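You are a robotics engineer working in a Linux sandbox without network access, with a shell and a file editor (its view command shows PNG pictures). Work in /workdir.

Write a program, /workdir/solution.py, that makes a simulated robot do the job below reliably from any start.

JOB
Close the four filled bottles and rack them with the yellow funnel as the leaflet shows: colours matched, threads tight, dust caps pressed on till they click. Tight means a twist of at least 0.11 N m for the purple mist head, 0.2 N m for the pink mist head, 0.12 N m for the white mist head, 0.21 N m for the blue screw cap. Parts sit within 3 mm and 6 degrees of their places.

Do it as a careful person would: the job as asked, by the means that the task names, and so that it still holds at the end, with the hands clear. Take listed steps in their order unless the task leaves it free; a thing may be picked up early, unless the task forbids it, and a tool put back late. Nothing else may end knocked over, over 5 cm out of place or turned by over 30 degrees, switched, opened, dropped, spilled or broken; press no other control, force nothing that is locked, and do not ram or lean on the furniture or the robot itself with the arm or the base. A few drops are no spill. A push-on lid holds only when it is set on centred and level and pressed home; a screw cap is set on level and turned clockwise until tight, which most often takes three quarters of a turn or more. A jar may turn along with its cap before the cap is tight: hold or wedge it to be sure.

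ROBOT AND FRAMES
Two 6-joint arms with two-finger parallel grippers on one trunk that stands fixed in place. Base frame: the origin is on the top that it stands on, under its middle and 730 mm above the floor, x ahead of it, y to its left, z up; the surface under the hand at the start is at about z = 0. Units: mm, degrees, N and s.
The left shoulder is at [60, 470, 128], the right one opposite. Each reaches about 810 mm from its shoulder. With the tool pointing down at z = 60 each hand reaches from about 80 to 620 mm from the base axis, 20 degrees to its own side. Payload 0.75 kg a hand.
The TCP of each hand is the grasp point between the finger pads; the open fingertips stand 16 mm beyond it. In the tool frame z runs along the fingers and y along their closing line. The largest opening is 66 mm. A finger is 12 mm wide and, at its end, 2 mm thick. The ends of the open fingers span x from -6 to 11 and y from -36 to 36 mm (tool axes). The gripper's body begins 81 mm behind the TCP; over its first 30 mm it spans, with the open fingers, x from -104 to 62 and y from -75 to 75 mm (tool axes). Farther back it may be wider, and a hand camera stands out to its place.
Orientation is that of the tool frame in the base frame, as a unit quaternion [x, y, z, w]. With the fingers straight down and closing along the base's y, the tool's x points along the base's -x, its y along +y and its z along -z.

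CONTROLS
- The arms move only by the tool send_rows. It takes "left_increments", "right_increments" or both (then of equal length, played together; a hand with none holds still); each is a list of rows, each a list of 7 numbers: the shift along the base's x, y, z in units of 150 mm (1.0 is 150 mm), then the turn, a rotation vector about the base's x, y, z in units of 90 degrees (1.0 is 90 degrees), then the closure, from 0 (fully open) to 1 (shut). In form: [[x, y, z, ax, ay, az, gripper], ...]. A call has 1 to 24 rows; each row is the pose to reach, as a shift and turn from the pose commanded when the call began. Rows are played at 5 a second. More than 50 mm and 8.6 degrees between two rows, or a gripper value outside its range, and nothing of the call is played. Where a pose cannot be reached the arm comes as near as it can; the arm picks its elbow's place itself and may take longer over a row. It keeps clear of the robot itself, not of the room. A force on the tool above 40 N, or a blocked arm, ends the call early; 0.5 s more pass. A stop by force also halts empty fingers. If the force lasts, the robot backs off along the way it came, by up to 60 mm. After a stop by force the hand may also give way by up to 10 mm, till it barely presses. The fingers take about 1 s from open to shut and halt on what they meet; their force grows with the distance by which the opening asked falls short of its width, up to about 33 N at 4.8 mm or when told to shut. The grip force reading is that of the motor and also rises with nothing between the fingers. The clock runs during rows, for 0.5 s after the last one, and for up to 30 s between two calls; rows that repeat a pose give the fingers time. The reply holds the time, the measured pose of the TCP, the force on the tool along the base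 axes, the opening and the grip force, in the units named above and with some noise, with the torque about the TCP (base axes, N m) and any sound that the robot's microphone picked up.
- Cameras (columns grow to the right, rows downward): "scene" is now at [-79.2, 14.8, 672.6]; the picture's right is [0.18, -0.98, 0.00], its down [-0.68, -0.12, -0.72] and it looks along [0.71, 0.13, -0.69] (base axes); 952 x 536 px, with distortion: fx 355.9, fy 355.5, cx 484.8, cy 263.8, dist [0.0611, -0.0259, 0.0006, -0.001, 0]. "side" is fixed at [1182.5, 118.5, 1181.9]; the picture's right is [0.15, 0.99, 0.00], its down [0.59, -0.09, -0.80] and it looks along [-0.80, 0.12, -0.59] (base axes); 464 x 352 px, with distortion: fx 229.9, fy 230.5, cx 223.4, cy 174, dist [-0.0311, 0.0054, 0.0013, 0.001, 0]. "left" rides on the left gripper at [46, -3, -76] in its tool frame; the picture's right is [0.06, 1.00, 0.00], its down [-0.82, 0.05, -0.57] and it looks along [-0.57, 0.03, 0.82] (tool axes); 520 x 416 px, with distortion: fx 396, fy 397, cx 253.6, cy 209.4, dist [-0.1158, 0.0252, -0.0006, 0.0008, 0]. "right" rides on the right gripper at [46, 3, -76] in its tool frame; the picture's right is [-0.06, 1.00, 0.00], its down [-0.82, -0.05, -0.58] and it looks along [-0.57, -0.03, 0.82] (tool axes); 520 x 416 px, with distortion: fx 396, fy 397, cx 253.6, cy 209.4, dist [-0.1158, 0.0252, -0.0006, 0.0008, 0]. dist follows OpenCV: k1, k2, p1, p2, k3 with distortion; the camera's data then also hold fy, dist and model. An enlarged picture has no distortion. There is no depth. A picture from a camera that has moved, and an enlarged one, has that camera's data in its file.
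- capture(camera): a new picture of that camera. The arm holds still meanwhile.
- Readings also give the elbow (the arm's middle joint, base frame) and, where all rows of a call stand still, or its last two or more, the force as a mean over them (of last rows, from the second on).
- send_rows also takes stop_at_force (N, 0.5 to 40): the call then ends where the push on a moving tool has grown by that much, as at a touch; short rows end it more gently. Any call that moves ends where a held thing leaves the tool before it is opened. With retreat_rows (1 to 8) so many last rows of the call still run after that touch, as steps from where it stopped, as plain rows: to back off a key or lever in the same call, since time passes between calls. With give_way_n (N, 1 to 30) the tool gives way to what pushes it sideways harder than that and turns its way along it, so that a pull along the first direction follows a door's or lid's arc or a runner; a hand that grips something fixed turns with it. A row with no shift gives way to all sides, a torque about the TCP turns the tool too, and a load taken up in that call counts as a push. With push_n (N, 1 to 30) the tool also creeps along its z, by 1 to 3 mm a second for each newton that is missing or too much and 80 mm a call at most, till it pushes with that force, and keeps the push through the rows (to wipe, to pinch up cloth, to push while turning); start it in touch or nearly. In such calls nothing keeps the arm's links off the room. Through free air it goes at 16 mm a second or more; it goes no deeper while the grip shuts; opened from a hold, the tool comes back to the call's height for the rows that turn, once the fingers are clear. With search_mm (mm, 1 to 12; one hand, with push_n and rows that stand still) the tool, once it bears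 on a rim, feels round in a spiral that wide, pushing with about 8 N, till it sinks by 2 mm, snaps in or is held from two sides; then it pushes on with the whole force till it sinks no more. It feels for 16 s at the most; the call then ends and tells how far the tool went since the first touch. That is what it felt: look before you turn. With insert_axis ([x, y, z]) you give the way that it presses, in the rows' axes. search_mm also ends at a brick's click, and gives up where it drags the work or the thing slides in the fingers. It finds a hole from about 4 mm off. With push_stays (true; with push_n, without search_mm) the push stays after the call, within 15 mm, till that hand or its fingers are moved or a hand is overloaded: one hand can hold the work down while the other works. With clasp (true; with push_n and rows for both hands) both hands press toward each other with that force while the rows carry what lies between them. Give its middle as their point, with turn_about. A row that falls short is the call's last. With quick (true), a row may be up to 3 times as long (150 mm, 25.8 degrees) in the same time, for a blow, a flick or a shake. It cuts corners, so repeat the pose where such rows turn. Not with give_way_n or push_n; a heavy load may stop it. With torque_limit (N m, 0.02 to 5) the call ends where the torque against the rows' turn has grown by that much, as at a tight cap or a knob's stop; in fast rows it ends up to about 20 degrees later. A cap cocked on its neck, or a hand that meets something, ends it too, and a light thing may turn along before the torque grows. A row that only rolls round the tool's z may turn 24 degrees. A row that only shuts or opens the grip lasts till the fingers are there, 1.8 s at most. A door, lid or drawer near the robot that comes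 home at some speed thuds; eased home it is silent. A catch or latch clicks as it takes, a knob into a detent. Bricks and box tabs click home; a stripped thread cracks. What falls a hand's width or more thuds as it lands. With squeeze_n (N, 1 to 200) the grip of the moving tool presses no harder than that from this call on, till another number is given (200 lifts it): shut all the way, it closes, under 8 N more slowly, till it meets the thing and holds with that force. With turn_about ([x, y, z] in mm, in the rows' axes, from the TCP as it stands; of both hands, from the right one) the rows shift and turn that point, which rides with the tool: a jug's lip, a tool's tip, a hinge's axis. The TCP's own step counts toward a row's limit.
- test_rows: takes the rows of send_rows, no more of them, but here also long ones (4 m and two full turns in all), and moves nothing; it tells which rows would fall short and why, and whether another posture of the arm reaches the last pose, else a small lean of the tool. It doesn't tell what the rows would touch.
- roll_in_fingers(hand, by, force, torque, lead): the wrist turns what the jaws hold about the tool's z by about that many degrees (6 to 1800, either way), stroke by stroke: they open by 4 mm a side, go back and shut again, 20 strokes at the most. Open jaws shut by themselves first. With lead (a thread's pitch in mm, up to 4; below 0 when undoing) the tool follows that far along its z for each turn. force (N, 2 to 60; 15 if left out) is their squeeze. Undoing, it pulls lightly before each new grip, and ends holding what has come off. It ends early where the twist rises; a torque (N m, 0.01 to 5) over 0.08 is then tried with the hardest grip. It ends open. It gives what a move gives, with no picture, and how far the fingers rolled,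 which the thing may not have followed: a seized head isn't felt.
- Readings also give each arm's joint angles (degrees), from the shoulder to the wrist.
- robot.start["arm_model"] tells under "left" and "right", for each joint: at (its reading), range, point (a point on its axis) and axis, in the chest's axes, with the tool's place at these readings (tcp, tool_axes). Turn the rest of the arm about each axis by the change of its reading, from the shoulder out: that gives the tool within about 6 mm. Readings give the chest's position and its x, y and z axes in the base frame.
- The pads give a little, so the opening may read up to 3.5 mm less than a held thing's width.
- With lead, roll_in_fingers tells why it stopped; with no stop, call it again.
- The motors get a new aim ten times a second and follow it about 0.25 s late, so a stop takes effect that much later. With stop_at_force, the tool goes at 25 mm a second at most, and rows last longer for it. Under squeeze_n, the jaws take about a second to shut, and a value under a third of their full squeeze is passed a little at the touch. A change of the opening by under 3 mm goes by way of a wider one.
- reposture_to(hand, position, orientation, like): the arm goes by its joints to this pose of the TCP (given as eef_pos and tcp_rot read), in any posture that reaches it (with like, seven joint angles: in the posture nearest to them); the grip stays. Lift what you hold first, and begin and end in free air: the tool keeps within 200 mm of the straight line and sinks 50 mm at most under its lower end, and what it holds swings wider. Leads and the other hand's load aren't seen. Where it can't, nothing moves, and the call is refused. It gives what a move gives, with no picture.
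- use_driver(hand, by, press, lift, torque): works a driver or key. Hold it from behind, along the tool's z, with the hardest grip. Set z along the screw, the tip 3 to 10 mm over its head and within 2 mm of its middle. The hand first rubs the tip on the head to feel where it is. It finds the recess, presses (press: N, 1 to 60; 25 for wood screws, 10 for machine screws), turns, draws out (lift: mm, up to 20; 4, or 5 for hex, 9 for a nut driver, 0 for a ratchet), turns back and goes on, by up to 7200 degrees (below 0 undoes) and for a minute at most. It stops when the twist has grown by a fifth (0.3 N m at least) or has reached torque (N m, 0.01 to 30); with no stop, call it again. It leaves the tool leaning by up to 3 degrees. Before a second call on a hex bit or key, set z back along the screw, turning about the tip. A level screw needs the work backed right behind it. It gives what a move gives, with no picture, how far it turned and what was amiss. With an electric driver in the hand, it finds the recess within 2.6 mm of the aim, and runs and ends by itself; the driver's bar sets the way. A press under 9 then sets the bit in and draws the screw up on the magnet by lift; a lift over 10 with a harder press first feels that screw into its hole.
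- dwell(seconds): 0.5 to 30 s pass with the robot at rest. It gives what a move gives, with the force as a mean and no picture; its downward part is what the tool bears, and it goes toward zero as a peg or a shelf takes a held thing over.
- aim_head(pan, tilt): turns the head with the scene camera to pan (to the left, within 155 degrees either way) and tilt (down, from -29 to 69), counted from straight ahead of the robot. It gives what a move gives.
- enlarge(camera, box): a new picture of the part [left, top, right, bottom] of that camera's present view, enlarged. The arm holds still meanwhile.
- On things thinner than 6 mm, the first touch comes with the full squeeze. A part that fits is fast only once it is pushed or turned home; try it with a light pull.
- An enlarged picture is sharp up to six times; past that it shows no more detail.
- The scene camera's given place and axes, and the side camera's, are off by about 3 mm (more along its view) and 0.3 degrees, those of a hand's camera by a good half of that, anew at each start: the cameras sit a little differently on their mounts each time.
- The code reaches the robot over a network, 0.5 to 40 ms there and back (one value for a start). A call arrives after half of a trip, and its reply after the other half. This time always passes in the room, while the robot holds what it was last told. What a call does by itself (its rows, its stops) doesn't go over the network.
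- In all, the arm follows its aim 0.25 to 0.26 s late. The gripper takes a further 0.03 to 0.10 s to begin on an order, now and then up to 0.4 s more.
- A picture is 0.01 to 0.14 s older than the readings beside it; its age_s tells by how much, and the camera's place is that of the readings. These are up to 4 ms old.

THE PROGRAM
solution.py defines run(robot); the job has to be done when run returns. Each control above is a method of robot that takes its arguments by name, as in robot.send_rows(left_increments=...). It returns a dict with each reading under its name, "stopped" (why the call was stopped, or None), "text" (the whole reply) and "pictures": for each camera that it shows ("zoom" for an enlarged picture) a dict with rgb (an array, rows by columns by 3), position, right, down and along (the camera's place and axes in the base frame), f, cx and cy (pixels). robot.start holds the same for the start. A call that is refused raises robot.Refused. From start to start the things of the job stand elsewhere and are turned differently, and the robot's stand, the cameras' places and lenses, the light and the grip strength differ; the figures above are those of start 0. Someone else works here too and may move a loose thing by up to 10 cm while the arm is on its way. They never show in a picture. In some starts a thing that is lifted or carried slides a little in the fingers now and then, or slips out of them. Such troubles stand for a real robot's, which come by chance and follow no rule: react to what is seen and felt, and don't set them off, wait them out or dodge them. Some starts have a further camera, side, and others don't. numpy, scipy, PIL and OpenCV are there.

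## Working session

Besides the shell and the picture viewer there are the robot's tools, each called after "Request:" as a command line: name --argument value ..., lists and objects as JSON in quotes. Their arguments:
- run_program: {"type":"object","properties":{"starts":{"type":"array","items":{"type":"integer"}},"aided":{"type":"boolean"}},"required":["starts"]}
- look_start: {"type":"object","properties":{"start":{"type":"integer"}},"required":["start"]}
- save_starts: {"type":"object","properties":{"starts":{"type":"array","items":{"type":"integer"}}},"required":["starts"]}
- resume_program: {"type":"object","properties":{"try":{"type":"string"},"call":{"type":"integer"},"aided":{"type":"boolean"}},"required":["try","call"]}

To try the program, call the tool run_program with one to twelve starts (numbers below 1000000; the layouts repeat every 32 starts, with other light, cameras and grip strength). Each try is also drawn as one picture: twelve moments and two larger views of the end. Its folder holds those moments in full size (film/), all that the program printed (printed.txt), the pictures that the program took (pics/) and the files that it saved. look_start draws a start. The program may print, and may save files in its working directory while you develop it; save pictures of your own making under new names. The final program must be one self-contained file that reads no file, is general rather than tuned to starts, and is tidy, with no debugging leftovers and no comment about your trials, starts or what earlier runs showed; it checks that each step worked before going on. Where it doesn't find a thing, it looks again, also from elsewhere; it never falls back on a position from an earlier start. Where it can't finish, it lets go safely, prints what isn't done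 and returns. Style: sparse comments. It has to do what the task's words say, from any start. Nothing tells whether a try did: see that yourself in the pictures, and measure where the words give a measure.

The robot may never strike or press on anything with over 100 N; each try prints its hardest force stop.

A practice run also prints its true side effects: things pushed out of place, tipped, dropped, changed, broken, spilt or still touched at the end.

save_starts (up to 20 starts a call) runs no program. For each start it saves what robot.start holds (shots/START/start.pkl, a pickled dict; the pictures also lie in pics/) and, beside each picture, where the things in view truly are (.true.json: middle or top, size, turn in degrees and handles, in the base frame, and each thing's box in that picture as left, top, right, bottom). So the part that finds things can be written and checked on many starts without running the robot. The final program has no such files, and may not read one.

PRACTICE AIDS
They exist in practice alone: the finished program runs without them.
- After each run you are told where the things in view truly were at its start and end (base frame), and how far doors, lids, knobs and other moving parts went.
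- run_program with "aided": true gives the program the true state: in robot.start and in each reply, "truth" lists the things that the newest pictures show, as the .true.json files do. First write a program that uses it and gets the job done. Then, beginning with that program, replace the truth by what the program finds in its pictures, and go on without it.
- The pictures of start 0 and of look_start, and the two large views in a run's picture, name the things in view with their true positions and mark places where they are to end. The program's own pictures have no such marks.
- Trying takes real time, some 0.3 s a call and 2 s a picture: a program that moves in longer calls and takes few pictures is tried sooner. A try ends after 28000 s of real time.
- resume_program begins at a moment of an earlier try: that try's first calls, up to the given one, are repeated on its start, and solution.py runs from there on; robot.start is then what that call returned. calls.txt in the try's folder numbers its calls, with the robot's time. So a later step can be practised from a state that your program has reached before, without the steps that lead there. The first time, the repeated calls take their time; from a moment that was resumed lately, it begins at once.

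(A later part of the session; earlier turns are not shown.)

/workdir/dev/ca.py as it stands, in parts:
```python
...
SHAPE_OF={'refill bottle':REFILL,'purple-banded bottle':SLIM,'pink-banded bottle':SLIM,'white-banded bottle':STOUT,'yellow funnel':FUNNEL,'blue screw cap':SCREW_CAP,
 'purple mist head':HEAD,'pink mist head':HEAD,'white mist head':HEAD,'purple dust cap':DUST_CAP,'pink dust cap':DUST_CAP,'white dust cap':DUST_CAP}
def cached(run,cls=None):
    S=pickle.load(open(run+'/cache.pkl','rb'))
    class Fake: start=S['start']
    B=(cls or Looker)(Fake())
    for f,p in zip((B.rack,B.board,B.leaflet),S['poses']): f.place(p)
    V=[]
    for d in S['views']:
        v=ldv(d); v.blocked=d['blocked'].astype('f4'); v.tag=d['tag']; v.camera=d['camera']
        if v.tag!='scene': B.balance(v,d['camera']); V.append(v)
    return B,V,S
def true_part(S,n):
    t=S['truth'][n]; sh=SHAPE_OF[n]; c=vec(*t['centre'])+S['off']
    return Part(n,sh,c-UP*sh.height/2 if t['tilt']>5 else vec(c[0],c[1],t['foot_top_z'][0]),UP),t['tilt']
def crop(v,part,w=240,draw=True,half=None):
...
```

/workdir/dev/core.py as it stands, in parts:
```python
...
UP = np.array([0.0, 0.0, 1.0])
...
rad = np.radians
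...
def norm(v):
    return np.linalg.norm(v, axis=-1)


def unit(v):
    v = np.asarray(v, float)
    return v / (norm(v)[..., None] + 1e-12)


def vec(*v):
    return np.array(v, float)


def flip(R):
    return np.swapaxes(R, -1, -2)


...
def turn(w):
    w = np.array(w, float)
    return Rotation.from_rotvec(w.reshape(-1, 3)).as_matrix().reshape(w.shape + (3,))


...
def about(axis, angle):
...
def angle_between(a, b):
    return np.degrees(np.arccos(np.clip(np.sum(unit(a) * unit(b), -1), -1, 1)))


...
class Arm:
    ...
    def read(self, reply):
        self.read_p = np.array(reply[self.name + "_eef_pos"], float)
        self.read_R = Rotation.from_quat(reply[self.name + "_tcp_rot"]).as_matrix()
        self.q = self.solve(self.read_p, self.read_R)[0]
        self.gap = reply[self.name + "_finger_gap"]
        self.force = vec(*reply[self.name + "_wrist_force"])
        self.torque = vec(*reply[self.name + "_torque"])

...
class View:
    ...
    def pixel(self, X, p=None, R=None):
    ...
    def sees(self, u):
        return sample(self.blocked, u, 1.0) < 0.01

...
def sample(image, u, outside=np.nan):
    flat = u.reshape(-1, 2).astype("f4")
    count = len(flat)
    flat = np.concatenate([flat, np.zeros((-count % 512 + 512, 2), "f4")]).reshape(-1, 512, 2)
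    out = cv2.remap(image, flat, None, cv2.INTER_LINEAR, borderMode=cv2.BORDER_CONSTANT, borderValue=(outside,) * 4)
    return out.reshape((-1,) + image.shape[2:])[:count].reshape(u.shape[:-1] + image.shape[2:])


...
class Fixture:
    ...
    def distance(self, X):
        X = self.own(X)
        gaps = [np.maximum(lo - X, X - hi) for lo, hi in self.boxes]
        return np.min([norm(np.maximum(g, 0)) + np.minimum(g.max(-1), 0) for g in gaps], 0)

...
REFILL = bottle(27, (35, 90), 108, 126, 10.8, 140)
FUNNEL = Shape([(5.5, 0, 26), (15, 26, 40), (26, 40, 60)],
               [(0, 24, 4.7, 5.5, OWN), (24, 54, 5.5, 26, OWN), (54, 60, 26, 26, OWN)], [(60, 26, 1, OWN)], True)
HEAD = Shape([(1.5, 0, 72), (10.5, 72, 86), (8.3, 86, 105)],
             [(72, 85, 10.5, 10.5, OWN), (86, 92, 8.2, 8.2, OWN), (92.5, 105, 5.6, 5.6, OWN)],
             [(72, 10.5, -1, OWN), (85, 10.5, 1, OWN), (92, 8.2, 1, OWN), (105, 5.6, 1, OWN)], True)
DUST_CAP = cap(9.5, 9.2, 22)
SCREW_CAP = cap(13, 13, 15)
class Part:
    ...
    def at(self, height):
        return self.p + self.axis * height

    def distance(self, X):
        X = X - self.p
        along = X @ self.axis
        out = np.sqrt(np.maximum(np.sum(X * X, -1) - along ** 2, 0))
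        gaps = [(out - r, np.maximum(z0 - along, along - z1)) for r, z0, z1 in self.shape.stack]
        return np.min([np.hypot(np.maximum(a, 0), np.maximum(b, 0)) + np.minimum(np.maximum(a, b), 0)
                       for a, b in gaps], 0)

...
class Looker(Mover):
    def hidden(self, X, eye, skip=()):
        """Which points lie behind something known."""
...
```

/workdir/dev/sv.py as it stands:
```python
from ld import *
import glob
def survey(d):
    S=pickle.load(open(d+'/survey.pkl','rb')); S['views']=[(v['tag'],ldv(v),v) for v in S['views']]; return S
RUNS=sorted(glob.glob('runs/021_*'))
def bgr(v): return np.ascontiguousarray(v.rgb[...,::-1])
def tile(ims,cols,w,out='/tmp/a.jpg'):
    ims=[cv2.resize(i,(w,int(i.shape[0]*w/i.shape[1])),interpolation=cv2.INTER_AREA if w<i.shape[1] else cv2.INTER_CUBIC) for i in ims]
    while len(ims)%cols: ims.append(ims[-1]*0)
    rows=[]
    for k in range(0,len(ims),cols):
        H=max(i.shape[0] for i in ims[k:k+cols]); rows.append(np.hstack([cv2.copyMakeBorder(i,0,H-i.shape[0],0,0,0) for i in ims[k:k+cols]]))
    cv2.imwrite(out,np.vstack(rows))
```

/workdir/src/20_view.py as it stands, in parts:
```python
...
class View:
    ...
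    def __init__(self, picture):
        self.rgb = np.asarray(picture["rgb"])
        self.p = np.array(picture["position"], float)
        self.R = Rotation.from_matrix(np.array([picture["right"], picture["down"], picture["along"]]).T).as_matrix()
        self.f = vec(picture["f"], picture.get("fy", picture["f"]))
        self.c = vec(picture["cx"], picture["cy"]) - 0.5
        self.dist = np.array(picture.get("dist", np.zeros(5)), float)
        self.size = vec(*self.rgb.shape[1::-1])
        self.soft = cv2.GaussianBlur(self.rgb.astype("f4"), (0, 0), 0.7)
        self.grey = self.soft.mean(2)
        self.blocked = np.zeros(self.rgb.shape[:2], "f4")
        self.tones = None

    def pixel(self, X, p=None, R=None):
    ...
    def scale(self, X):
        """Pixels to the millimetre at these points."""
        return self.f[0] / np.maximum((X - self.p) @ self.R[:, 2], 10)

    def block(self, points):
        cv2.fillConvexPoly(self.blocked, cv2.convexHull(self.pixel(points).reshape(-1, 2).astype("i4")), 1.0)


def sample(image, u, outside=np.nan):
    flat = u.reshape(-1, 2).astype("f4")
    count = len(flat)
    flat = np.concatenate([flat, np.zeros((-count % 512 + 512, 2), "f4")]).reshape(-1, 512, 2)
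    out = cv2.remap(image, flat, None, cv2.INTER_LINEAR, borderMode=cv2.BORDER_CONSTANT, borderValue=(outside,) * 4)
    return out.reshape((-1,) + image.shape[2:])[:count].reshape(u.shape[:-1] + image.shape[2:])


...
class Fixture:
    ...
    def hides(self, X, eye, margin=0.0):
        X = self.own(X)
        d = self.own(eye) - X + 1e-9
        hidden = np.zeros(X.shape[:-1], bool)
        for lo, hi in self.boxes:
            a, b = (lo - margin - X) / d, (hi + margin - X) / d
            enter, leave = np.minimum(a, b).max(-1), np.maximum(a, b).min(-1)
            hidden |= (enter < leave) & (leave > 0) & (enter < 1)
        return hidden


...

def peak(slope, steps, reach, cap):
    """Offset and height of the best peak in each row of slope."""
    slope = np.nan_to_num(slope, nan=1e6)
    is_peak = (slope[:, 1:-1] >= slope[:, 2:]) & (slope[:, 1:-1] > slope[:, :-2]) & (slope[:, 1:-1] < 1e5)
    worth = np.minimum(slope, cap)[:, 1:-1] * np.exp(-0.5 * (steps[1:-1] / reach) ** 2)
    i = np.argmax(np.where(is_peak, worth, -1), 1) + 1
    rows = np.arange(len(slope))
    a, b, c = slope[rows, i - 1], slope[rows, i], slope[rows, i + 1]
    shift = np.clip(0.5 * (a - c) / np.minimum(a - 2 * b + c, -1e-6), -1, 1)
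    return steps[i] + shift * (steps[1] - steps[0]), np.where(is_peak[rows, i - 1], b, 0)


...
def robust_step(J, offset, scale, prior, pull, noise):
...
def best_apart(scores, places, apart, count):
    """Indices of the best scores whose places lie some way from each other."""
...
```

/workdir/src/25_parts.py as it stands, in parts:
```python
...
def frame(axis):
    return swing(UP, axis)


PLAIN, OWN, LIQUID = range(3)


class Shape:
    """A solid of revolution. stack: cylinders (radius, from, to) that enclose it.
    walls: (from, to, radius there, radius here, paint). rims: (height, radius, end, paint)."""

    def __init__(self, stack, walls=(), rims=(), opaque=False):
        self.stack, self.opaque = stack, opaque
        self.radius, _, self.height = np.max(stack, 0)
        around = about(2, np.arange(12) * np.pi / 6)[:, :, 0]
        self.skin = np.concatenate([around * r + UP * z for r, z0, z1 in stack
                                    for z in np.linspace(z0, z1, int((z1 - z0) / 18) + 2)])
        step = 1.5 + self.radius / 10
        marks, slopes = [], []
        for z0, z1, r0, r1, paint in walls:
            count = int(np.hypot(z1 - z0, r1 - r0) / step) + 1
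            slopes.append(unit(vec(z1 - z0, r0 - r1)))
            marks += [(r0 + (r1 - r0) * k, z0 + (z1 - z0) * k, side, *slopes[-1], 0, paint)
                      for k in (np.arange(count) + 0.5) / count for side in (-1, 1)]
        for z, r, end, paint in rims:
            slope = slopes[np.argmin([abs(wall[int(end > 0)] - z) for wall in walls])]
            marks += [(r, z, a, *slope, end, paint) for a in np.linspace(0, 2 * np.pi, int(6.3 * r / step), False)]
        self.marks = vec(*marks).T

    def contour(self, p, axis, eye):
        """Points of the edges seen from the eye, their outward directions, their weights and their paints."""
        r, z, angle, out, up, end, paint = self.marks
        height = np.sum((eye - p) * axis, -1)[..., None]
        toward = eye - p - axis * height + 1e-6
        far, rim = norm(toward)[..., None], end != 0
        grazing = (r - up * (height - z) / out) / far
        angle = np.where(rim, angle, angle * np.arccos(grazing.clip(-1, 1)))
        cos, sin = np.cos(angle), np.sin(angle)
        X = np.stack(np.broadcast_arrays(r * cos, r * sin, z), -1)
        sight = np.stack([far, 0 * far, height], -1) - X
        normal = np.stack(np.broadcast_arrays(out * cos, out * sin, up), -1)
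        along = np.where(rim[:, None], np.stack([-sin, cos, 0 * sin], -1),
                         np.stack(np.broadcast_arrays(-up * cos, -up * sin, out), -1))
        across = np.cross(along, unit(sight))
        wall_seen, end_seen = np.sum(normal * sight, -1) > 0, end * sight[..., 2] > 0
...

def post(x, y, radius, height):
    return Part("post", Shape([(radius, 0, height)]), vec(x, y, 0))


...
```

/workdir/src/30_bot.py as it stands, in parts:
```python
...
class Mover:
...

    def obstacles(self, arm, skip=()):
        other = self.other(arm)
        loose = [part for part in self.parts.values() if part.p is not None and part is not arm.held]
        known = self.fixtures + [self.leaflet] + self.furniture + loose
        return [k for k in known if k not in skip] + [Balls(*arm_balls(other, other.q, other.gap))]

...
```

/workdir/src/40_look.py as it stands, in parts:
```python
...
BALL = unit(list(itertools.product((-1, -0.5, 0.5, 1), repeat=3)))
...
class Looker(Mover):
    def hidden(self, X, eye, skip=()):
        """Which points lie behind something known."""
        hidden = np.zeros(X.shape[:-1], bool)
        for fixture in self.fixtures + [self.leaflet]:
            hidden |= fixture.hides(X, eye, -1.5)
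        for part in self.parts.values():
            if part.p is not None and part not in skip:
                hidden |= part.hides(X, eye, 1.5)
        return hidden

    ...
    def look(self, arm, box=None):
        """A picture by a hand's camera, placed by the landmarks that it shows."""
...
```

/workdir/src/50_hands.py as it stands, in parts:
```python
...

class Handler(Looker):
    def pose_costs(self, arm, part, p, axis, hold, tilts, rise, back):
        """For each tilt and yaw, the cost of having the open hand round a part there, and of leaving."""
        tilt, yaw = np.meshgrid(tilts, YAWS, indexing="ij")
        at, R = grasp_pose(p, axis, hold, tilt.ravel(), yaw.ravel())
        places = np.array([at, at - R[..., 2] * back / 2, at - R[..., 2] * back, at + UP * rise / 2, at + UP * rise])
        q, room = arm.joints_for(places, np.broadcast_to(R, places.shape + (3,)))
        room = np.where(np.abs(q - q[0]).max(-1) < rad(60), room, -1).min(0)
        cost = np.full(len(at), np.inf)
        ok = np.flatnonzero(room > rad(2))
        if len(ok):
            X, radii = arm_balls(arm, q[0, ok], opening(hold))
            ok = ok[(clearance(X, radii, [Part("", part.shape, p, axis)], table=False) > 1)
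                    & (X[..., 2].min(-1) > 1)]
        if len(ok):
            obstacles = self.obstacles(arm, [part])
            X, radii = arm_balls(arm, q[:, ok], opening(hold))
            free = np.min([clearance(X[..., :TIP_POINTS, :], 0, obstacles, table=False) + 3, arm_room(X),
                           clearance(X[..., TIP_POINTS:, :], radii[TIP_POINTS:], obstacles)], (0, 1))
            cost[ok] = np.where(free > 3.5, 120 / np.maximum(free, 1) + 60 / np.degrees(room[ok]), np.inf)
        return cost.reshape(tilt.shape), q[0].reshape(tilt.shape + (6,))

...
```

View /tmp/a.jpg

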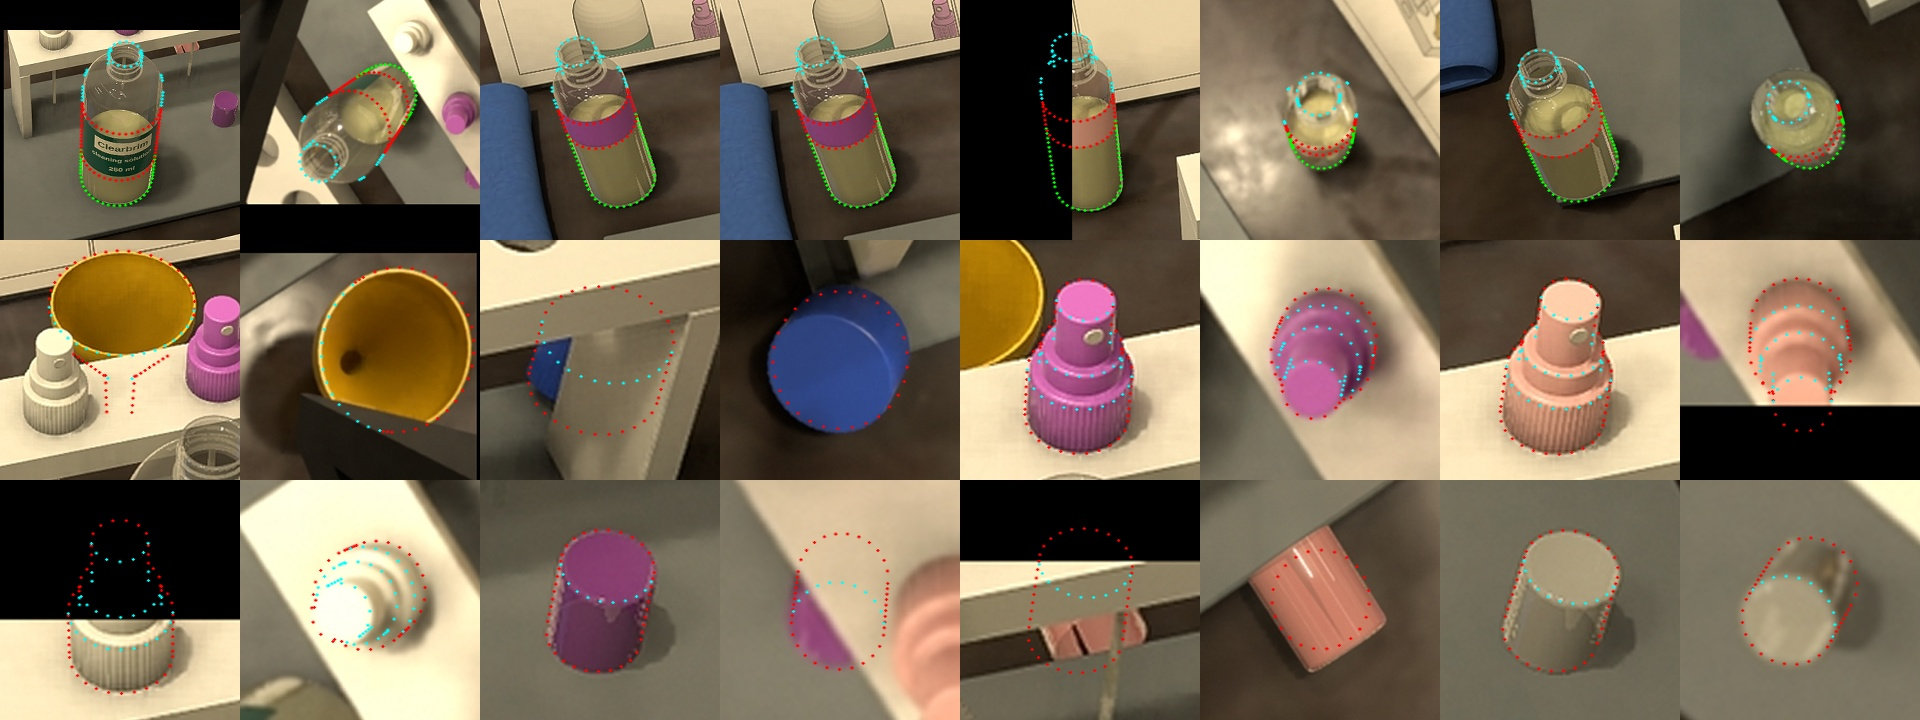

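```bash
cd /workdir && cat > /tmp/a.py <<'E'
from ca import *
D={}
def add(k,x): 
    x=x[np.isfinite(x).all(1)]
    if len(x): D.setdefault(k,[]).append(x)
for run in RUNS:
    B,V,S=cached(run)
    for n in SHAPE_OF:
        if n in S['truth']:
            P,t=true_part(S,n); P.tilt=t; B.parts[n]=P
    for v in V:
        for n,P in B.parts.items():
            if P.tilt>5: continue
            sh=P.shape; e=unit((v.p-P.p)*(1,1,0)); el=unit(v.p-P.at(50))[2]
            def wall(r,z0,z1): return P.p+(about(2,rad(np.arange(-50,51,20)))@e*r)[:,None]+UP*np.linspace(z0,z1,4)[:,None]
            def top(r,z): return P.p+(about(2,rad(np.arange(0,360,60)))@e)[:,None]*np.linspace(.2,r,3)[:,None]+UP*z
            c=n.split()[0].split('-')[0]; L=[]
            if sh is HEAD: L=[(c+' head',top(4,105))]+([(c+' head',wall(10.5,75,82))] if el<.9 else [])
            elif sh is DUST_CAP: L=[(c+' cap top',top(7,22))]+([(c+' cap side',wall(9.3,4,18))] if el<.9 else [])
            elif sh is SCREW_CAP: L=[(c,top(10,15))]+([(c,wall(13,3,12))] if el<.9 else [])
            elif sh is FUNNEL: L=[(c,top(20,60))]
            elif el<.9: L=[('liquid',wall(sh.radius,8,28))]+([(c+' band',wall(sh.radius,49,59))] if sh is not REFILL else [('label',wall(27,38,44))])
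            for k,X in L:
                X=X.reshape(-1,3); u=v.pixel(X); ok=v.sees(u)&~B.hidden(X,v.p,[P]); add(k,sample(v.tones,u[ok]))
        g=np.random.default_rng(0)
        X=np.c_[g.uniform(130,560,300),g.uniform(-400,130,300),np.zeros(300)]; X=X[B.board.distance(X)>5]; u=v.pixel(X); add('table',sample(v.tones,u[v.sees(u)&~B.hidden(X,v.p)]))
        X=B.board.p+np.c_[g.uniform(-70,70,200),g.uniform(-215,215,200),np.full(200,8)]; u=v.pixel(X); add('mat',sample(v.tones,u[v.sees(u)&~B.hidden(X,v.p)]))
        X=B.rack.p+np.c_[g.uniform(27,37,50),g.uniform(-160,80,50),np.full(50,32)]; u=v.pixel(X); add('rack',sample(v.tones,u[v.sees(u)&~B.hidden(X,v.p)]))
im=np.zeros((800,1800,3),'u1'); cols={'purple':(255,0,200),'pink':(150,150,255),'white':(255,255,255),'blue':(255,80,0),'yellow':(0,200,255),'liquid':(120,255,255),'label':(0,200,0),'table':(30,60,110),'mat':(110,110,110),'rack':(255,255,0)}
for k in sorted(D,key=lambda k:k not in('table','mat','rack')):
    x=np.concatenate(D[k]); print('%-16s'%k,len(x),*[np.percentile(x[:,j],[3,20,50,80,97]) for j in range(3)])
    for t in x[np.random.permutation(len(x))[:1500]]:
        c=cols[k.split()[0]]; cv2.circle(im,(int(450+t[1]*400),int(400-t[2]*400)),1,c,-1); cv2.circle(im,(int(1350+t[1]*400),int(350-t[0]*220)),1,c,-1)
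for a in np.arange(-1,1.1,.25):
    cv2.putText(im,'%.2f'%a,(int(450+a*400),790),0,.4,(255,255,255)); cv2.putText(im,'%.2f'%a,(0,int(400-a*400)),0,.4,(255,255,255)); cv2.putText(im,'%.2f'%a,(int(1350+a*400),790),0,.4,(255,255,255)); cv2.putText(im,'%.2f'%(a*1.5),(910,int(350-a*330)),0,.4,(255,255,255))
cv2.imwrite('/tmp/a.png',im)
E
./py /tmp/a.py
```

```text
table            5838 [-1.44 -1.03 -0.72 -0.36  0.44] [-0.35  0.09  0.15  0.19  0.23] [-0.24 -0.17 -0.1  -0.03  0.5 ]
mat              11156 [-0.61 -0.08  0.01  0.06  0.18] [-0.02 -0.01 -0.    0.01  0.03] [-0.04 -0.01  0.    0.01  0.01]
rack             2583 [0.4  0.62 0.66 0.69 0.78] [-0.    0.04  0.04  0.05  0.06] [-0.05 -0.04 -0.03 -0.02  0.02]
liquid           3005 [-0.51 -0.33 -0.18 -0.01  0.19] [0.02 0.04 0.05 0.07 0.09] [-0.3  -0.27 -0.23 -0.14 -0.03]
label            998 [-1.3  -0.99 -0.55 -0.19  0.05] [-1.07 -0.5  -0.13  0.04  0.07] [-0.32 -0.25 -0.19 -0.13 -0.02]
pink band        676 [-0.37 -0.21  0.06  0.23  0.34] [0.23 0.29 0.31 0.33 0.34] [-0.11 -0.07 -0.05 -0.04 -0.03]
white band       604 [-0.29 -0.11  0.01  0.18  0.45] [0.04 0.05 0.06 0.07 0.09] [-0.14 -0.12 -0.1  -0.08 -0.05]
yellow           809 [-1.39 -1.07 -0.82 -0.65  0.09] [0.19 0.3  0.32 0.35 0.43] [-2.54 -2.36 -2.21 -2.03 -0.32]
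blue             1362 [-1.32 -1.02 -0.65 -0.1   0.3 ] [-0.44 -0.37 -0.32 -0.19 -0.05] [0.29 0.57 0.72 0.76 0.81]
purple head      1984 [-0.36 -0.12  0.18  0.52  0.64] [0.34 0.46 0.55 0.62 0.64] [0.25 0.43 0.54 0.63 0.65]
pink head        1433 [-0.17  0.09  0.36  0.69  0.76] [0.03 0.17 0.25 0.29 0.31] [-0.07 -0.05 -0.03 -0.01  0.02]
white head       2043 [-0.21  0.05  0.31  0.78  0.85] [-0.04  0.02  0.05  0.06  0.08] [-0.1  -0.09 -0.07 -0.01  0.14]
purple cap top   846 [-0.18 -0.12 -0.06  0.01  0.35] [0.25 0.53 0.63 0.68 0.69] [0.26 0.54 0.64 0.7  0.72]
purple cap side  886 [-0.66 -0.56 -0.44 -0.29 -0.09] [0.17 0.34 0.47 0.55 0.67] [0.11 0.29 0.47 0.56 0.65]
pink cap top     712 [0.01 0.05 0.12 0.17 0.35] [0.23 0.37 0.4  0.41 0.42] [-0.04 -0.03 -0.03 -0.02  0.  ]
pink cap side    582 [-0.72 -0.51 -0.31 -0.16  0.26] [0.05 0.32 0.38 0.41 0.43] [-0.11 -0.07 -0.05 -0.03  0.05]
white cap top    876 [0.19 0.28 0.32 0.39 0.61] [0.02 0.03 0.04 0.04 0.06] [-0.07 -0.05 -0.04 -0.03 -0.01]
purple band      618 [-0.49 -0.31 -0.18 -0.02  0.17] [0.48 0.59 0.64 0.66 0.68] [0.39 0.54 0.62 0.67 0.7 ]
white cap side   749 [-0.44 -0.28 -0.12  0.01  0.22] [0.02 0.04 0.05 0.06 0.08] [-0.1  -0.07 -0.06 -0.05  0.01]
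```

View /tmp/a.png

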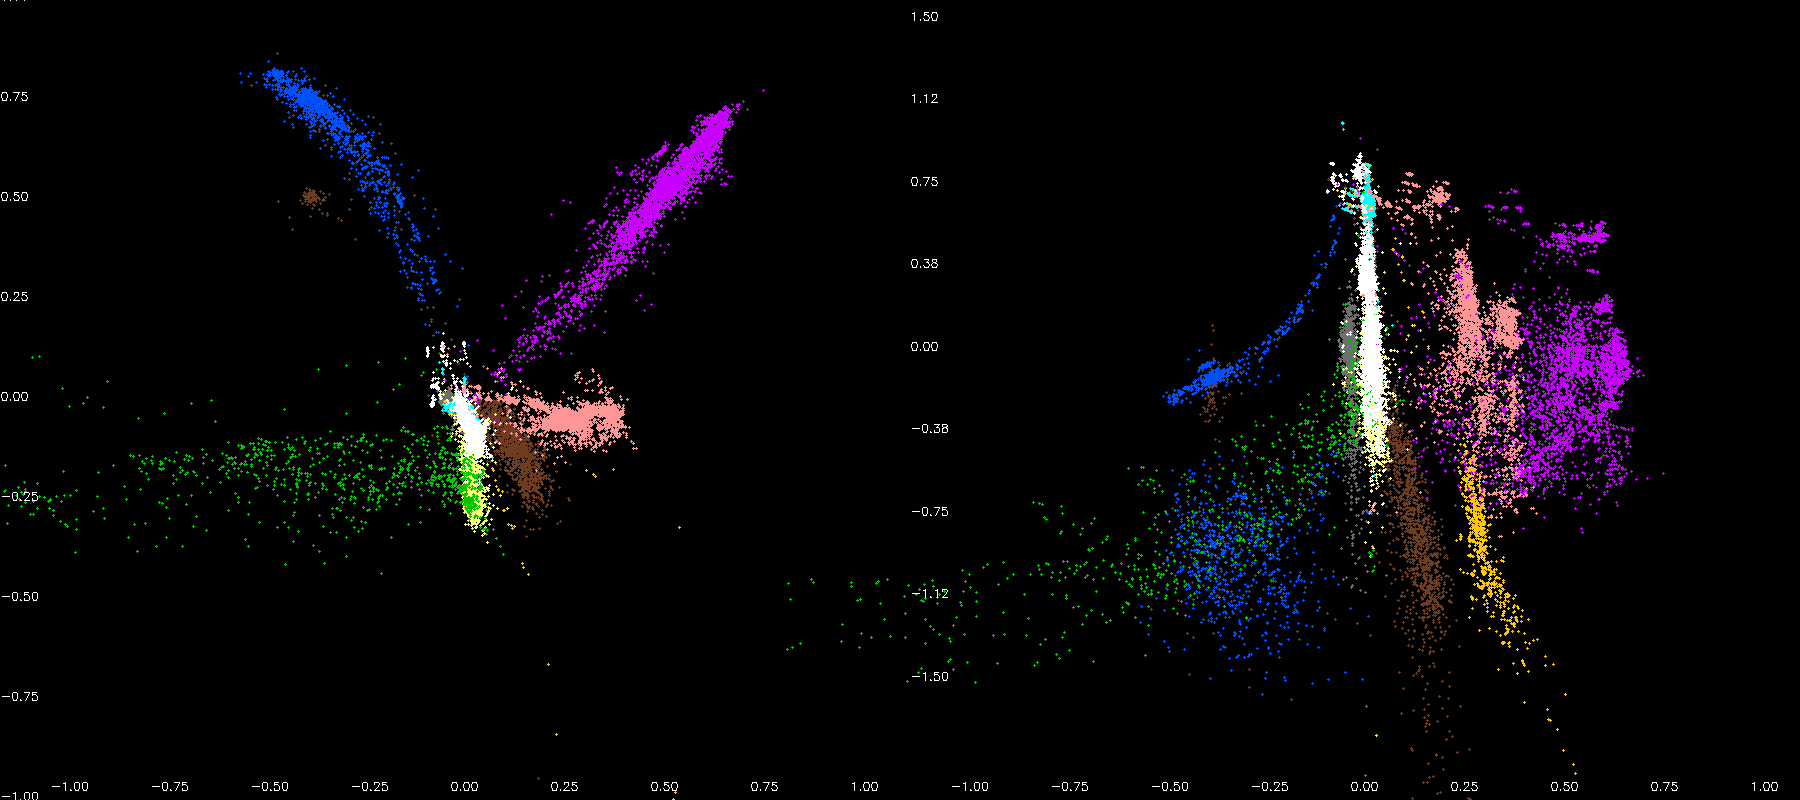

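```bash
cd /workdir && python3 - <<'E'
s=open('src/25_parts.py').read()
a=s.index('PLAIN, OWN, LIQUID'); b=s.index('def post(')
new='''PLAIN, OWN, LIQUID = range(3)


class Shape:
    """A solid of revolution, described by cylinders that enclose it (radius, from, to), its walls
    (from, to, both radii, paint) and its rims (height, radius, rounding, which end, paint)."""

    def __init__(self, stack, walls=(), rims=(), opaque=False, tilts=(0,), middle=None):
        self.stack, self.opaque, self.tilts = stack, opaque, tilts
        self.radius, _, self.height = np.max(stack, 0)
        self.middle = middle or self.height / 2
        around = about(2, np.arange(12) * np.pi / 6)[:, :, 0]
        self.skin = np.concatenate([around * r + UP * z for r, z0, z1 in stack
                                    for z in np.linspace(z0, z1, int((z1 - z0) / 18) + 2)])
        step = 1.5 + self.radius / 10
        marks, slopes, discs = [], [], []
        for z0, z1, r0, r1, paint in walls:
            count = int(np.hypot(z1 - z0, r1 - r0) / step) + 1
            slopes.append(unit(vec(z1 - z0, r0 - r1)))
            discs += list(np.linspace((r0, z0), (r1, z1), 3))
            marks += [(r0 + (r1 - r0) * k, z0 + (z1 - z0) * k, 0, side, *slopes[-1], 0, paint)
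                      for side in (-1, 1) for k in (np.arange(count) + 0.5) / count]
        for z, r, rounding, end, paint in rims:
            slope = slopes[np.argmin([abs(wall[int(end > 0)] - z) for wall in walls])]
            marks += [(r - rounding, z - end * rounding, rounding, a, *slope, end, paint)
                      for a in np.linspace(0, 2 * np.pi, int(6.3 * r / step), False)]
        self.marks, self.discs = vec(*marks), vec(*discs).T

    def contour(self, p, axis, eye, which=slice(None)):
        """Points of the edges seen from the eye, their outward directions, their weights and their paints."""
        r, z, rounding, angle, out, up, end, paint = self.marks[which].T
        height = np.sum((eye - p) * axis, -1)[..., None]
        toward = eye - p - axis * height + 1e-6
        far, rim = norm(toward)[..., None], end != 0
        grazing = (r - up * (height - z) / out) / far
        angle = np.where(rim, angle, angle * np.arccos(grazing.clip(-1, 1)))
        cos, sin = np.cos(angle), np.sin(angle)
        radial = np.stack([cos, sin, 0 * cos], -1)
        X = radial * r[:, None] + UP * z[:, None]
        sight = np.stack([far, 0 * far, height], -1) - X
        normal = radial * out[:, None] + UP * up[:, None]
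        along = np.where(rim[:, None], radial[..., [1, 0, 2]] * (-1, 1, 0), UP * out[:, None] - radial * up[:, None])
        across = np.cross(along, unit(sight))
        wall_seen, end_seen = np.sum(normal * sight, -1) > 0, end * sight[..., 2] > 0
        crease = rim & wall_seen & end_seen
        shown = np.where(rounding > 3, wall_seen != end_seen, wall_seen | end_seen & (self.opaque | (paint == PLAIN)))
        weight = norm(across) * np.where(rim, shown, np.abs(grazing) < 1)
        outward = normal * ~(crease & (not self.opaque))[..., None] + UP * end[:, None]
        across = unit(across) * np.sign(np.sum(across * outward, -1))[..., None]
        X = X + np.where(crease[..., None], unit(outward), across) * rounding[:, None]
        paint = np.broadcast_to(paint, weight.shape)
        if self.opaque:
            t = (self.discs[1] - z[:, None]) / (sight[..., 2:] + 1e-9)
            x, y = ((X + across * 0.8)[..., k, None] + sight[..., k, None] * t for k in (0, 1))
            covered = x * x + y * y < self.discs[0] ** 2
            weight = weight * ~(covered & (t > 0) & (np.abs(self.discs[1] - z[:, None]) > 2)).any(-1)
            paint = paint * ~(crease | covered.any(-1))
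        axes = np.stack([unit(toward), np.cross(axis, unit(toward)), axis + 0 * toward], -2)
        return p[..., None, :] + X @ axes, across @ axes, weight, paint.astype(int)


def bottle(radius, band, shoulder, rounding, collar, neck, height, tilts=(0, 35, 90)):
    walls = [(2, band[0], radius, radius, LIQUID), (*band, radius, radius, OWN),
             (band[1], shoulder, radius, radius, PLAIN), (collar + 2, height, neck, neck, PLAIN)]
    rims = [(0, radius, 2.5, -1, LIQUID), (band[0], radius, 0, -1, OWN), (band[1], radius, 0, 1, OWN),
            (shoulder + rounding, radius, rounding, 1, PLAIN), (height, neck, 0, 1, PLAIN)]
    return Shape([(radius, 0, collar - 3), (neck + 1, collar - 3, height)], walls, rims, False, tilts, height * 0.33)


def cap(radius, top, foot, height, stack=(), tilts=(0, 25, 90)):
    return Shape([*stack, (radius, foot, height)], [(foot, height, radius, top, OWN)],
                 [(foot, radius, 0, -1, OWN), (height, top, 1, 1, OWN)], True, tilts, (foot + height) / 2)


def mist_head(foot, stem, tilts):
    walls = [(foot + z0, foot + z1, r, r, OWN) for z0, z1, r in ((0, 13, 10.5), (14, 20, 8.2), (20.5, 33, 5.6))]
    rims = [(foot, 10.5, 0, -1, OWN)] + [(z, r, 0.8, 1, OWN) for _, z, r, _, _ in walls]
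    return Shape([(stem, 0, foot), (10.5, foot, foot + 14), (8.3, foot + 14, foot + 33)], walls, rims, True, tilts, foot + 14)


SLIM = bottle(16, (45, 62), 69, 8, 78.5, 8.5, 92)
STOUT = bottle(19, (45.5, 63.5), 70, 9, 80.5, 8.5, 94)
REFILL = bottle(27, (35, 90), 108, 16, 126, 10.8, 140)
FUNNEL = Shape([(5.5, 0, 26), (15, 26, 40), (26, 40, 60)],
               [(0, 24, 4.7, 5.5, OWN), (24, 54, 5.5, 26, OWN), (54, 60, 26, 26, OWN)], [(60, 26, 0, 1, OWN)],
               True, (0, 68, 180), 50)
HEAD = mist_head(72, 1.5, (85,))
DUST_CAP = cap(9.5, 9.2, 0, 22)
SCREW_CAP = cap(13, 13, 0, 15)
SPARE_SPRAYER = mist_head(81, 19, (0,))
SUPPLY_BOTTLE = cap(13, 13, 143, 163, [(32, 0, 143)], (0,))


class Part:
    """A loose thing; p is the middle of its foot, and its axis points to its top."""

    def __init__(self, name, shape, p=None, axis=UP):
        self.name, self.shape, self.p, self.axis = name, shape, p, axis
        self.colour = name.split()[0]

    def moved(self, p, axis):
        return Part(self.name, self.shape, p, axis)

    def at(self, height):
        return self.p + self.axis * height

    def middle(self):
        return self.at(self.shape.middle)

    def distance(self, X):
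        X = X - self.p
        along = X @ self.axis
        out = np.sqrt(np.maximum(np.sum(X * X, -1) - along ** 2, 0))
        gaps = [(out - r, np.maximum(z0 - along, along - z1)) for r, z0, z1 in self.shape.stack]
        return np.min([np.hypot(np.maximum(a, 0), np.maximum(b, 0)) + np.minimum(np.maximum(a, b), 0)
                       for a, b in gaps], 0)

    def hides(self, X, eye, margin=0.0):
        R = frame(self.axis)
        x, y, z = np.moveaxis((X - self.p) @ R, -1, 0)
        dx, dy, dz = np.moveaxis((eye - X) @ R + 1e-9, -1, 0)
        nearest = -(x * dx + y * dy) / (dx * dx + dy * dy)
        hidden = np.zeros(x.shape, bool)
        for r, z0, z1 in self.shape.stack:
            a, b = ((z0 - margin - z) / dz).clip(0, 1), ((z1 + margin - z) / dz).clip(0, 1)
            t = np.clip(nearest, np.minimum(a, b), np.maximum(a, b))
            hidden |= (a != b) & (np.hypot(x + dx * t, y + dy * t) < r + margin)
        return hidden

    def bounds(self):
        ends = np.array([self.p, self.at(self.shape.height)])
        return ends.min(0) - self.shape.radius, ends.max(0) + self.shape.radius


'''
s=s[:a]+new+s[b:]
open('src/25_parts.py','w').write(s)
s=open('src/20_view.py').read()
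s=s.replace('''        self.tones = None
''','''        self.tones, self.paints = None, {}
''')
s=s.replace('''    def block(self, points):''','''    def paint(self, colour):
        """For each pixel and each paint of a part of this colour, how alike they look."""
        if colour not in self.paints:
            own, liquid = likeness(self.tones, colour), likeness(self.tones, "liquid")
            self.paints[colour] = np.dstack([0 * own, own, liquid])
        return self.paints[colour]

    def block(self, points):''')
s=s.replace('''def sample(image, u''','''def ramp(x, zero, one):
    return np.clip((x - zero) / (one - zero), 0, 1)


def likeness(tones, colour):
    light, red, blue = cv2.split(tones)
    if colour == "purple":
        return ramp(np.minimum(red, blue), 0.1, 0.3)
    if colour == "pink":
        return ramp(red + 0.9 * blue, 0.11, 0.19) * ramp(blue, 0.2, 0.08) * ramp(light, -1.4, -1)
    if colour == "blue":
        return ramp(blue, 0.12, 0.35) * ramp(red, 0, -0.12)
    if colour == "yellow":
        return ramp(blue, -0.5, -1)
    if colour == "green":
        return ramp(red, -0.08, -0.25) * ramp(blue, 0.25, 0.1)
    if colour == "liquid":
        return (ramp(blue + 0.8 * red, -0.06, -0.14) * ramp(blue, -0.7, -0.5) * ramp(red, -0.12, -0.04)
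                * ramp(light, -1.1, -0.8))
    warm = np.maximum(ramp(red - blue, 0.025, 0.06), ramp(light, 0.25, 0.4))
    return warm * ramp(np.abs(red), 0.115, 0.08) * ramp(np.abs(blue), 0.2, 0.15) * ramp(light, -0.9, -0.5)


def sample(image, u''')
s=s.replace('def peak(slope, steps, reach, cap):','def peak(slope, steps, reach, cap, favour=1.0):')
s=s.replace('worth = np.minimum(slope, cap)[:, 1:-1] *','worth = (np.minimum(slope, cap) * favour)[:, 1:-1] *')
s=s.replace('''        d = self.own(eye) - X + 1e-9
        hidden = np.zeros(X.shape[:-1], bool)
        for lo, hi in self.boxes:
            a, b = (lo - margin - X) / d, (hi + margin - X) / d
            enter, leave = np.minimum(a, b).max(-1), np.maximum(a, b).min(-1)
            hidden |= (enter < leave) & (leave > 0) & (enter < 1)
        return hidden''','''        X, d = np.moveaxis(X, -1, 0).copy(), np.moveaxis(self.own(eye) - X + 1e-9, -1, 0).copy()
        hidden = np.zeros(X.shape[1:], bool)
        for lo, hi in self.boxes:
            enter, leave = 0, 1
            for k in range(3):
                a, b = (lo[k] - margin - X[k]) / d[k], (hi[k] + margin - X[k]) / d[k]
                enter, leave = np.maximum(enter, np.minimum(a, b)), np.minimum(leave, np.maximum(a, b))
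            hidden |= enter < leave
        return hidden''')
open('src/20_view.py','w').write(s)
E
cat > src/45_find.py <<'E'
# ---------------------------------------------------------------- finding the parts

Fit = collections.namedtuple("Fit", "part paint edges seen")
GRID = vec(*itertools.product(range(100, 620, 4), range(-620, 460, 4), [0]))


def edge_places(view, part, u, du, paint, reach):
    """Where (mm outward) the picture has an edge near each point of a contour, and whether it has one."""
    pixels = np.median(norm(du))
    reach = max(reach, 1.5 / pixels)
    count = min(int(reach * pixels / 0.6), 20) + 3
    steps = np.arange(-count, count + 1) * reach / (count - 3)
    U = u[:, None] + du[:, None] * steps[:, None]
    rgb = sample(view.soft, U)
    level = np.nan_to_num(rgb, nan=255).mean((1, 2))[:, None] + 20
    slope = norm(rgb[:, 3:-1] - rgb[:, 1:-3]) / level
    alike = sample(view.paint(part.colour), U, 0)[np.arange(len(u)), :, paint]
    favour = 0.3 + np.maximum(alike[:, :-4] - alike[:, 4:], 0)
    offset, height = peak(slope, steps[2:-2], reach * 0.8, 0.4, favour)
    return offset, (height > 0.04) & view.sees(u + du * offset[:, None])


def looseness(shift, turn_by, R=np.eye(3)):
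    """Information about a pose that is known to these millimetres and degrees along the axes R."""
    R = np.kron(np.eye(2), R)
    return R @ np.diag(np.r_[shift, rad(turn_by)] ** -2.0) @ R.T


class Finder(Looker):
    def sights(self, part, views, skip, spread=0.0):
        """The views that show some of a part, each with the known things that may stand in the way."""
        things = [t for t in self.fixtures + [self.leaflet] + self.placed() if t not in skip]
        size = part.shape.height / 2 + part.shape.radius + spread
        probes = part.middle() + BALL[::3] * part.shape.radius
        return [(view, [t for t in things if t.hides(part.at(part.shape.height / 2), view.p, size)])
                for view in views if view.sees(view.pixel(probes)).any()]

    def outline_in(self, sight, shape, p, axis, which=slice(None)):
        view, things = sight
        X, across, weight, paint = shape.contour(p, axis, view.p, which)
        u = view.pixel(X)
        weight = weight * view.sees(u)
        live = weight > 0
        near = X[live]
        for thing in things:
            weight[live] *= ~thing.hides(near, view.p, 1.0 if isinstance(thing, Part) else -1.0)
        return X, across, u, view.pixel(X + across) - u, weight, paint

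    def paint_score(self, part, p, axis, sights, reach, most=200):
        """How well the part's colours end at its contour, for many poses at once; and how much of it is seen."""
        which = np.flatnonzero(part.shape.marks[:, 7])
        which = which[::-(-len(which) // most)]
        got = seen = np.zeros(p.shape[:-1])
        for sight in sights:
            _, _, u, du, weight, paint = self.outline_in(sight, part.shape, p, axis, which)
            maps = sight[0].paint(part.colour)
            inside, outside = sample(maps, u - du * reach, 0), sample(maps, u + du * reach, 0)
            contrast = np.take_along_axis(inside - outside * 0.8, paint[..., None], -1)[..., 0]
            got, seen = got + (weight * contrast).sum(-1), seen + (weight * (paint > 0)).sum(-1)
        seen = seen / len(which) * 2
        return got / len(which) * 2 / (seen + 0.3), seen

    def refine(self, part, sights, prior, pivot, reaches=(3, 2, 1.2, 0.8)):
        """Fits a part's contour to the edges in the pictures; the prior is about its point at height 'pivot'."""
        centre, axis, moved = part.at(pivot), part.axis, np.zeros(6)
        share = 0.0
        for reach in reaches:
            rows, total = [], 0
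            for sight in sights:
                X, across, u, du, weight, paint = self.outline_in(sight, part.shape, centre - axis * pivot, axis)
                k = weight > 0.25
                if k.sum() > 5:
                    offset, good = edge_places(sight[0], part, u[k], du[k], paint[k], reach)
                    noise = np.hypot(0.35, 0.7 / norm(du[k]))
                    rows.append(np.c_[across[k], np.cross(X[k] - centre, across[k]), offset, noise, weight[k]][good])
                    total += weight[k].sum()
            if not rows:
                break
            J, (offset, noise, weight) = np.hsplit(np.concatenate(rows), [6])[0], np.concatenate(rows)[:, 6:].T
            step, _, miss = robust_step(J, offset, np.maximum(reach / 2, noise), prior, -moved, noise * 2 / np.sqrt(weight))
            centre, axis, moved = centre + step[:3], turn(step[3:]) @ axis, moved + step
            share = weight[np.abs(miss) < noise].sum() / total
        part = part.moved(centre - axis * pivot, axis)
        paint, seen = self.paint_score(part, part.p, part.axis, sights, 1.8)
        return Fit(part, float(paint), share, float(seen))

    def floor(self, X):
        own = np.abs(self.board.own(X))
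        return np.where((own[..., 0] < 75) & (own[..., 1] < 220), 8.0, 0.0)

    def resting(self, shape, middle, axis):
        """The feet of parts that rest with their middles over these points."""
        p = middle - axis * shape.middle
        skin = p[..., None, :] + shape.skin @ flip(frame(axis * (1, 1, 1 - 1e-9) + 1e-9))
        return p - UP * (skin[..., 2] - self.floor(skin)).min(-1)[..., None]

    def refit(self, part, sights, reaches=(3, 2, 1.2, 0.8)):
        """Refines the pose of a part that stands, lies or leans."""
        tilt = angle_between(part.axis, UP)
        prior = (looseness((6, 6, 0.3), (0.15, 0.15, 1)) if tilt < 3 or tilt > 177 else
                 looseness((6, 6, 1), (2, 2, 20)) if abs(tilt - 90) < 3 else looseness((6, 6, 2), (10, 10, 20)))
        return self.refine(part, sights, prior, part.shape.middle, reaches)

    def pose_near(self, part, spot, views, skip):
        """The best pose in which a part may rest near a spot."""
        shape, fits = part.shape, []
        sights = self.sights(part.moved(spot - UP * shape.middle, UP), views, skip, 15)
        for tilt in shape.tilts:
            free = 0 < tilt < 180
            count = 150 if free else 50
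            poses = np.c_[self.random.normal(spot[:2], 1 + shape.radius / 4, (count, 2)),
                          np.full(count, rad(tilt)), self.random.uniform(-np.pi, np.pi, count)]
            for reach in 4, 3, 2, 1.5:
                axis = (about(2, poses[:, 3]) @ about(1, poses[:, 2]))[..., 2]
                p = self.resting(shape, poses[:, :3] * (1, 1, 0), axis)
                score = self.paint_score(part, p, axis, sights, reach, 50)[0]
                best = np.argsort(-score)[:8]
                if score[best[0]] < 0.12:
                    break
                jitter = vec(0.6, 0.6, 0.02 * (free and tilt != 90), 0.06) * reach
                poses = np.r_[poses[best], self.random.normal(poses[best], jitter, (count // 12, 8, 4)).reshape(-1, 4)]
            else:
                fits.append(self.refit(part.moved(p[best[0]], axis[best[0]]), sights))
                if tilt == 0 and fits[0].paint > 0.6 and fits[0].edges > 0.8:
                    break
        return max(fits, key=self.merit, default=None)

    def merit(self, fit):
        part = fit.part
        skin = part.p + part.shape.skin @ frame(part.axis + 1e-9).T
        inside = min(thing.distance(skin).min() for thing in self.fixtures + [self.leaflet])
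        return fit.paint * fit.edges * ramp(inside, -5, -2.5) * (1 if angle_between(part.axis, UP) < 3 else 0.9)

    def spots(self, part, views, cells, count):
        """Places where blobs of the part's colour line up in the pictures."""
        shape = part.shape
        X = cells + UP * (self.floor(cells) + (shape.middle if shape.tilts[0] == 0 else 10))[:, None]
        got, seen = np.zeros(len(X)), np.zeros(len(X))
        for view in views:
            maps = view.paint(part.colour if shape.opaque else "green")
            maps = cv2.resize(maps[..., 1] + maps[..., 2] * (not shape.opaque), None, fx=0.25, fy=0.25, interpolation=cv2.INTER_AREA)
            u = view.pixel(X)
            k = np.flatnonzero(view.sees(u))
            k = k[~self.hidden(X[k], view.p, [part])]
            if len(k):
                size = np.median(view.scale(X[k])) * shape.marks[:, 0].max() / 4
                blob = cv2.GaussianBlur(maps, (0, 0), size * 0.5) - cv2.GaussianBlur(maps, (0, 0), size * 1.6)
                got[k] += sample(blob, (u[k] - 1.5) / 4, 0)
                seen[k] += 1
        score = got / (seen + 0.7)
        score[score < 0.08] = -np.inf
        return X[best_apart(score, X, shape.marks[:, 0].max() + 8, count)]
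E
python3 - <<'E'
s=open('/workdir/src/40_look.py').read()
s=s.replace('''        for part in self.parts.values():
            if part.p is not None and part not in skip:''','''        for part in self.placed():
            if part not in skip:''')
open('/workdir/src/40_look.py','w').write(s)
s=open('/workdir/src/30_bot.py').read()
s=s.replace('''        loose = [part for part in self.parts.values() if part.p is not None and part is not arm.held]
        known = self.fixtures + [self.leaflet] + self.furniture + loose
''','''        known = self.fixtures + [self.leaflet] + self.furniture + self.placed()
''').replace('''    def obstacles(self''','''    def placed(self):
        return [part for part in self.parts.values() if part.p is not None and all(part is not a.held for a in self.arms)]

    def obstacles(self''')
open('/workdir/src/30_bot.py','w').write(s)
s=open('/workdir/src/50_hands.py').read()
s=s.replace('class Handler(Looker)','class Handler(Finder)').replace('Part("", part.shape, p, axis)','part.moved(p, axis)')
open('/workdir/src/50_hands.py','w').write(s)
s=open('/workdir/dev/ca.py').read()
s=s.replace('cls or Looker','cls or Handler').replace('return Part(n,sh,','return Part(n.replace("refill","green").replace("-"," "),sh,')
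open('/workdir/dev/ca.py','w').write(s)
E
./build.sh; cat > /tmp/a.py <<'E'
from ca import *
for run in RUNS[:3]:
    B,V,S=cached(run); V=[v for v in V if v.tag in('tile','hand')]; ims=[]; t0=time.time()
    for n in SHAPE_OF:
        if 'head' in n or n not in S['truth']: continue
        P,t=true_part(S,n); c=vec(*S['truth'][n]['centre'])+S['off']; t1=time.time()
        sp=B.spots(P,V,GRID,6); t2=time.time(); F=[B.pose_near(P,s,V,[]) for s in sp]; F=sorted([f for f in F if f],key=lambda f:-B.merit(f))
        print('%-22s %2d'%(n,t),'%.1f %.1f'%(t2-t1,time.time()-t2),len(sp),*['| %.0f t%.0f %.2f %.2f s%.1f'%(norm(f.part.at(P.shape.height/2)-c),angle_between(f.part.axis,UP),f.paint,f.edges,f.seen) for f in F[:3]])
E
./py /tmp/a.py
```

```text
refill bottle           0 0.3 0.0 0
purple-banded bottle    0 0.1 0.0 0
pink-banded bottle      0 0.1 0.0 0
white-banded bottle     0 0.1 0.0 0
yellow funnel           0 0.3 0.0 0
blue screw cap          0 0.3 0.0 0
purple dust cap         0 0.2 0.0 0
pink dust cap           0 0.2 0.0 0
white dust cap          0 0.3 0.0 0
refill bottle           0 0.2 0.0 0
purple-banded bottle    0 0.1 0.0 0
pink-banded bottle     33 0.1 0.0 0
white-banded bottle     0 0.1 0.0 0
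yellow funnel           0 0.2 0.0 0
blue screw cap          0 0.2 0.0 0
purple dust cap         0 0.2 0.0 0
pink dust cap           0 0.2 0.0 0
white dust cap          0 0.3 0.0 0
refill bottle           0 0.2 2.2 6 | 3 t0 0.36 0.51 s5.0 | 592 t0 0.14 0.55 s0.4 | 333 t0 0.11 0.40 s2.1
purple-banded bottle    0 0.1 3.3 6 | 1 t0 0.48 0.78 s1.4 | 382 t0 0.32 0.74 s0.7 | 285 t0 0.13 0.33 s5.4
pink-banded bottle      0 0.1 2.6 6 | 516 t0 0.36 0.78 s0.7 | 553 t0 0.24 0.33 s0.4 | 144 t25 0.17 0.35 s1.6
white-banded bottle     0 0.1 3.1 6 | 0 t0 0.50 0.77 s3.8 | 309 t35 0.27 0.48 s0.4 | 241 t0 0.22 0.27 s5.8
yellow funnel           0 0.3 2.6 4 | 1 t0 0.76 0.62 s3.4 | 3 t0 0.52 0.35 s3.4 | 9 t78 0.36 0.34 s4.4
blue screw cap         30 0.3 2.7 6 | 1 t26 0.73 0.75 s1.6 | 486 t90 0.50 0.34 s0.7 | 474 t90 0.56 0.28 s3.4
purple dust cap         0 0.1 2.0 6 | 1 t0 0.81 0.72 s3.2 | 377 t90 0.36 0.48 s0.8 | 360 t29 0.40 0.37 s0.9
pink dust cap          90 0.1 1.7 6 | 1 t90 0.74 0.83 s2.2 | 341 t90 0.26 0.56 s0.8 | 319 t0 0.24 0.47 s1.7
white dust cap          0 0.1 2.7 6 | 0 t0 0.83 0.76 s4.0 | 165 t24 0.53 0.48 s2.7 | 683 t0 0.40 0.57 s0.8
```

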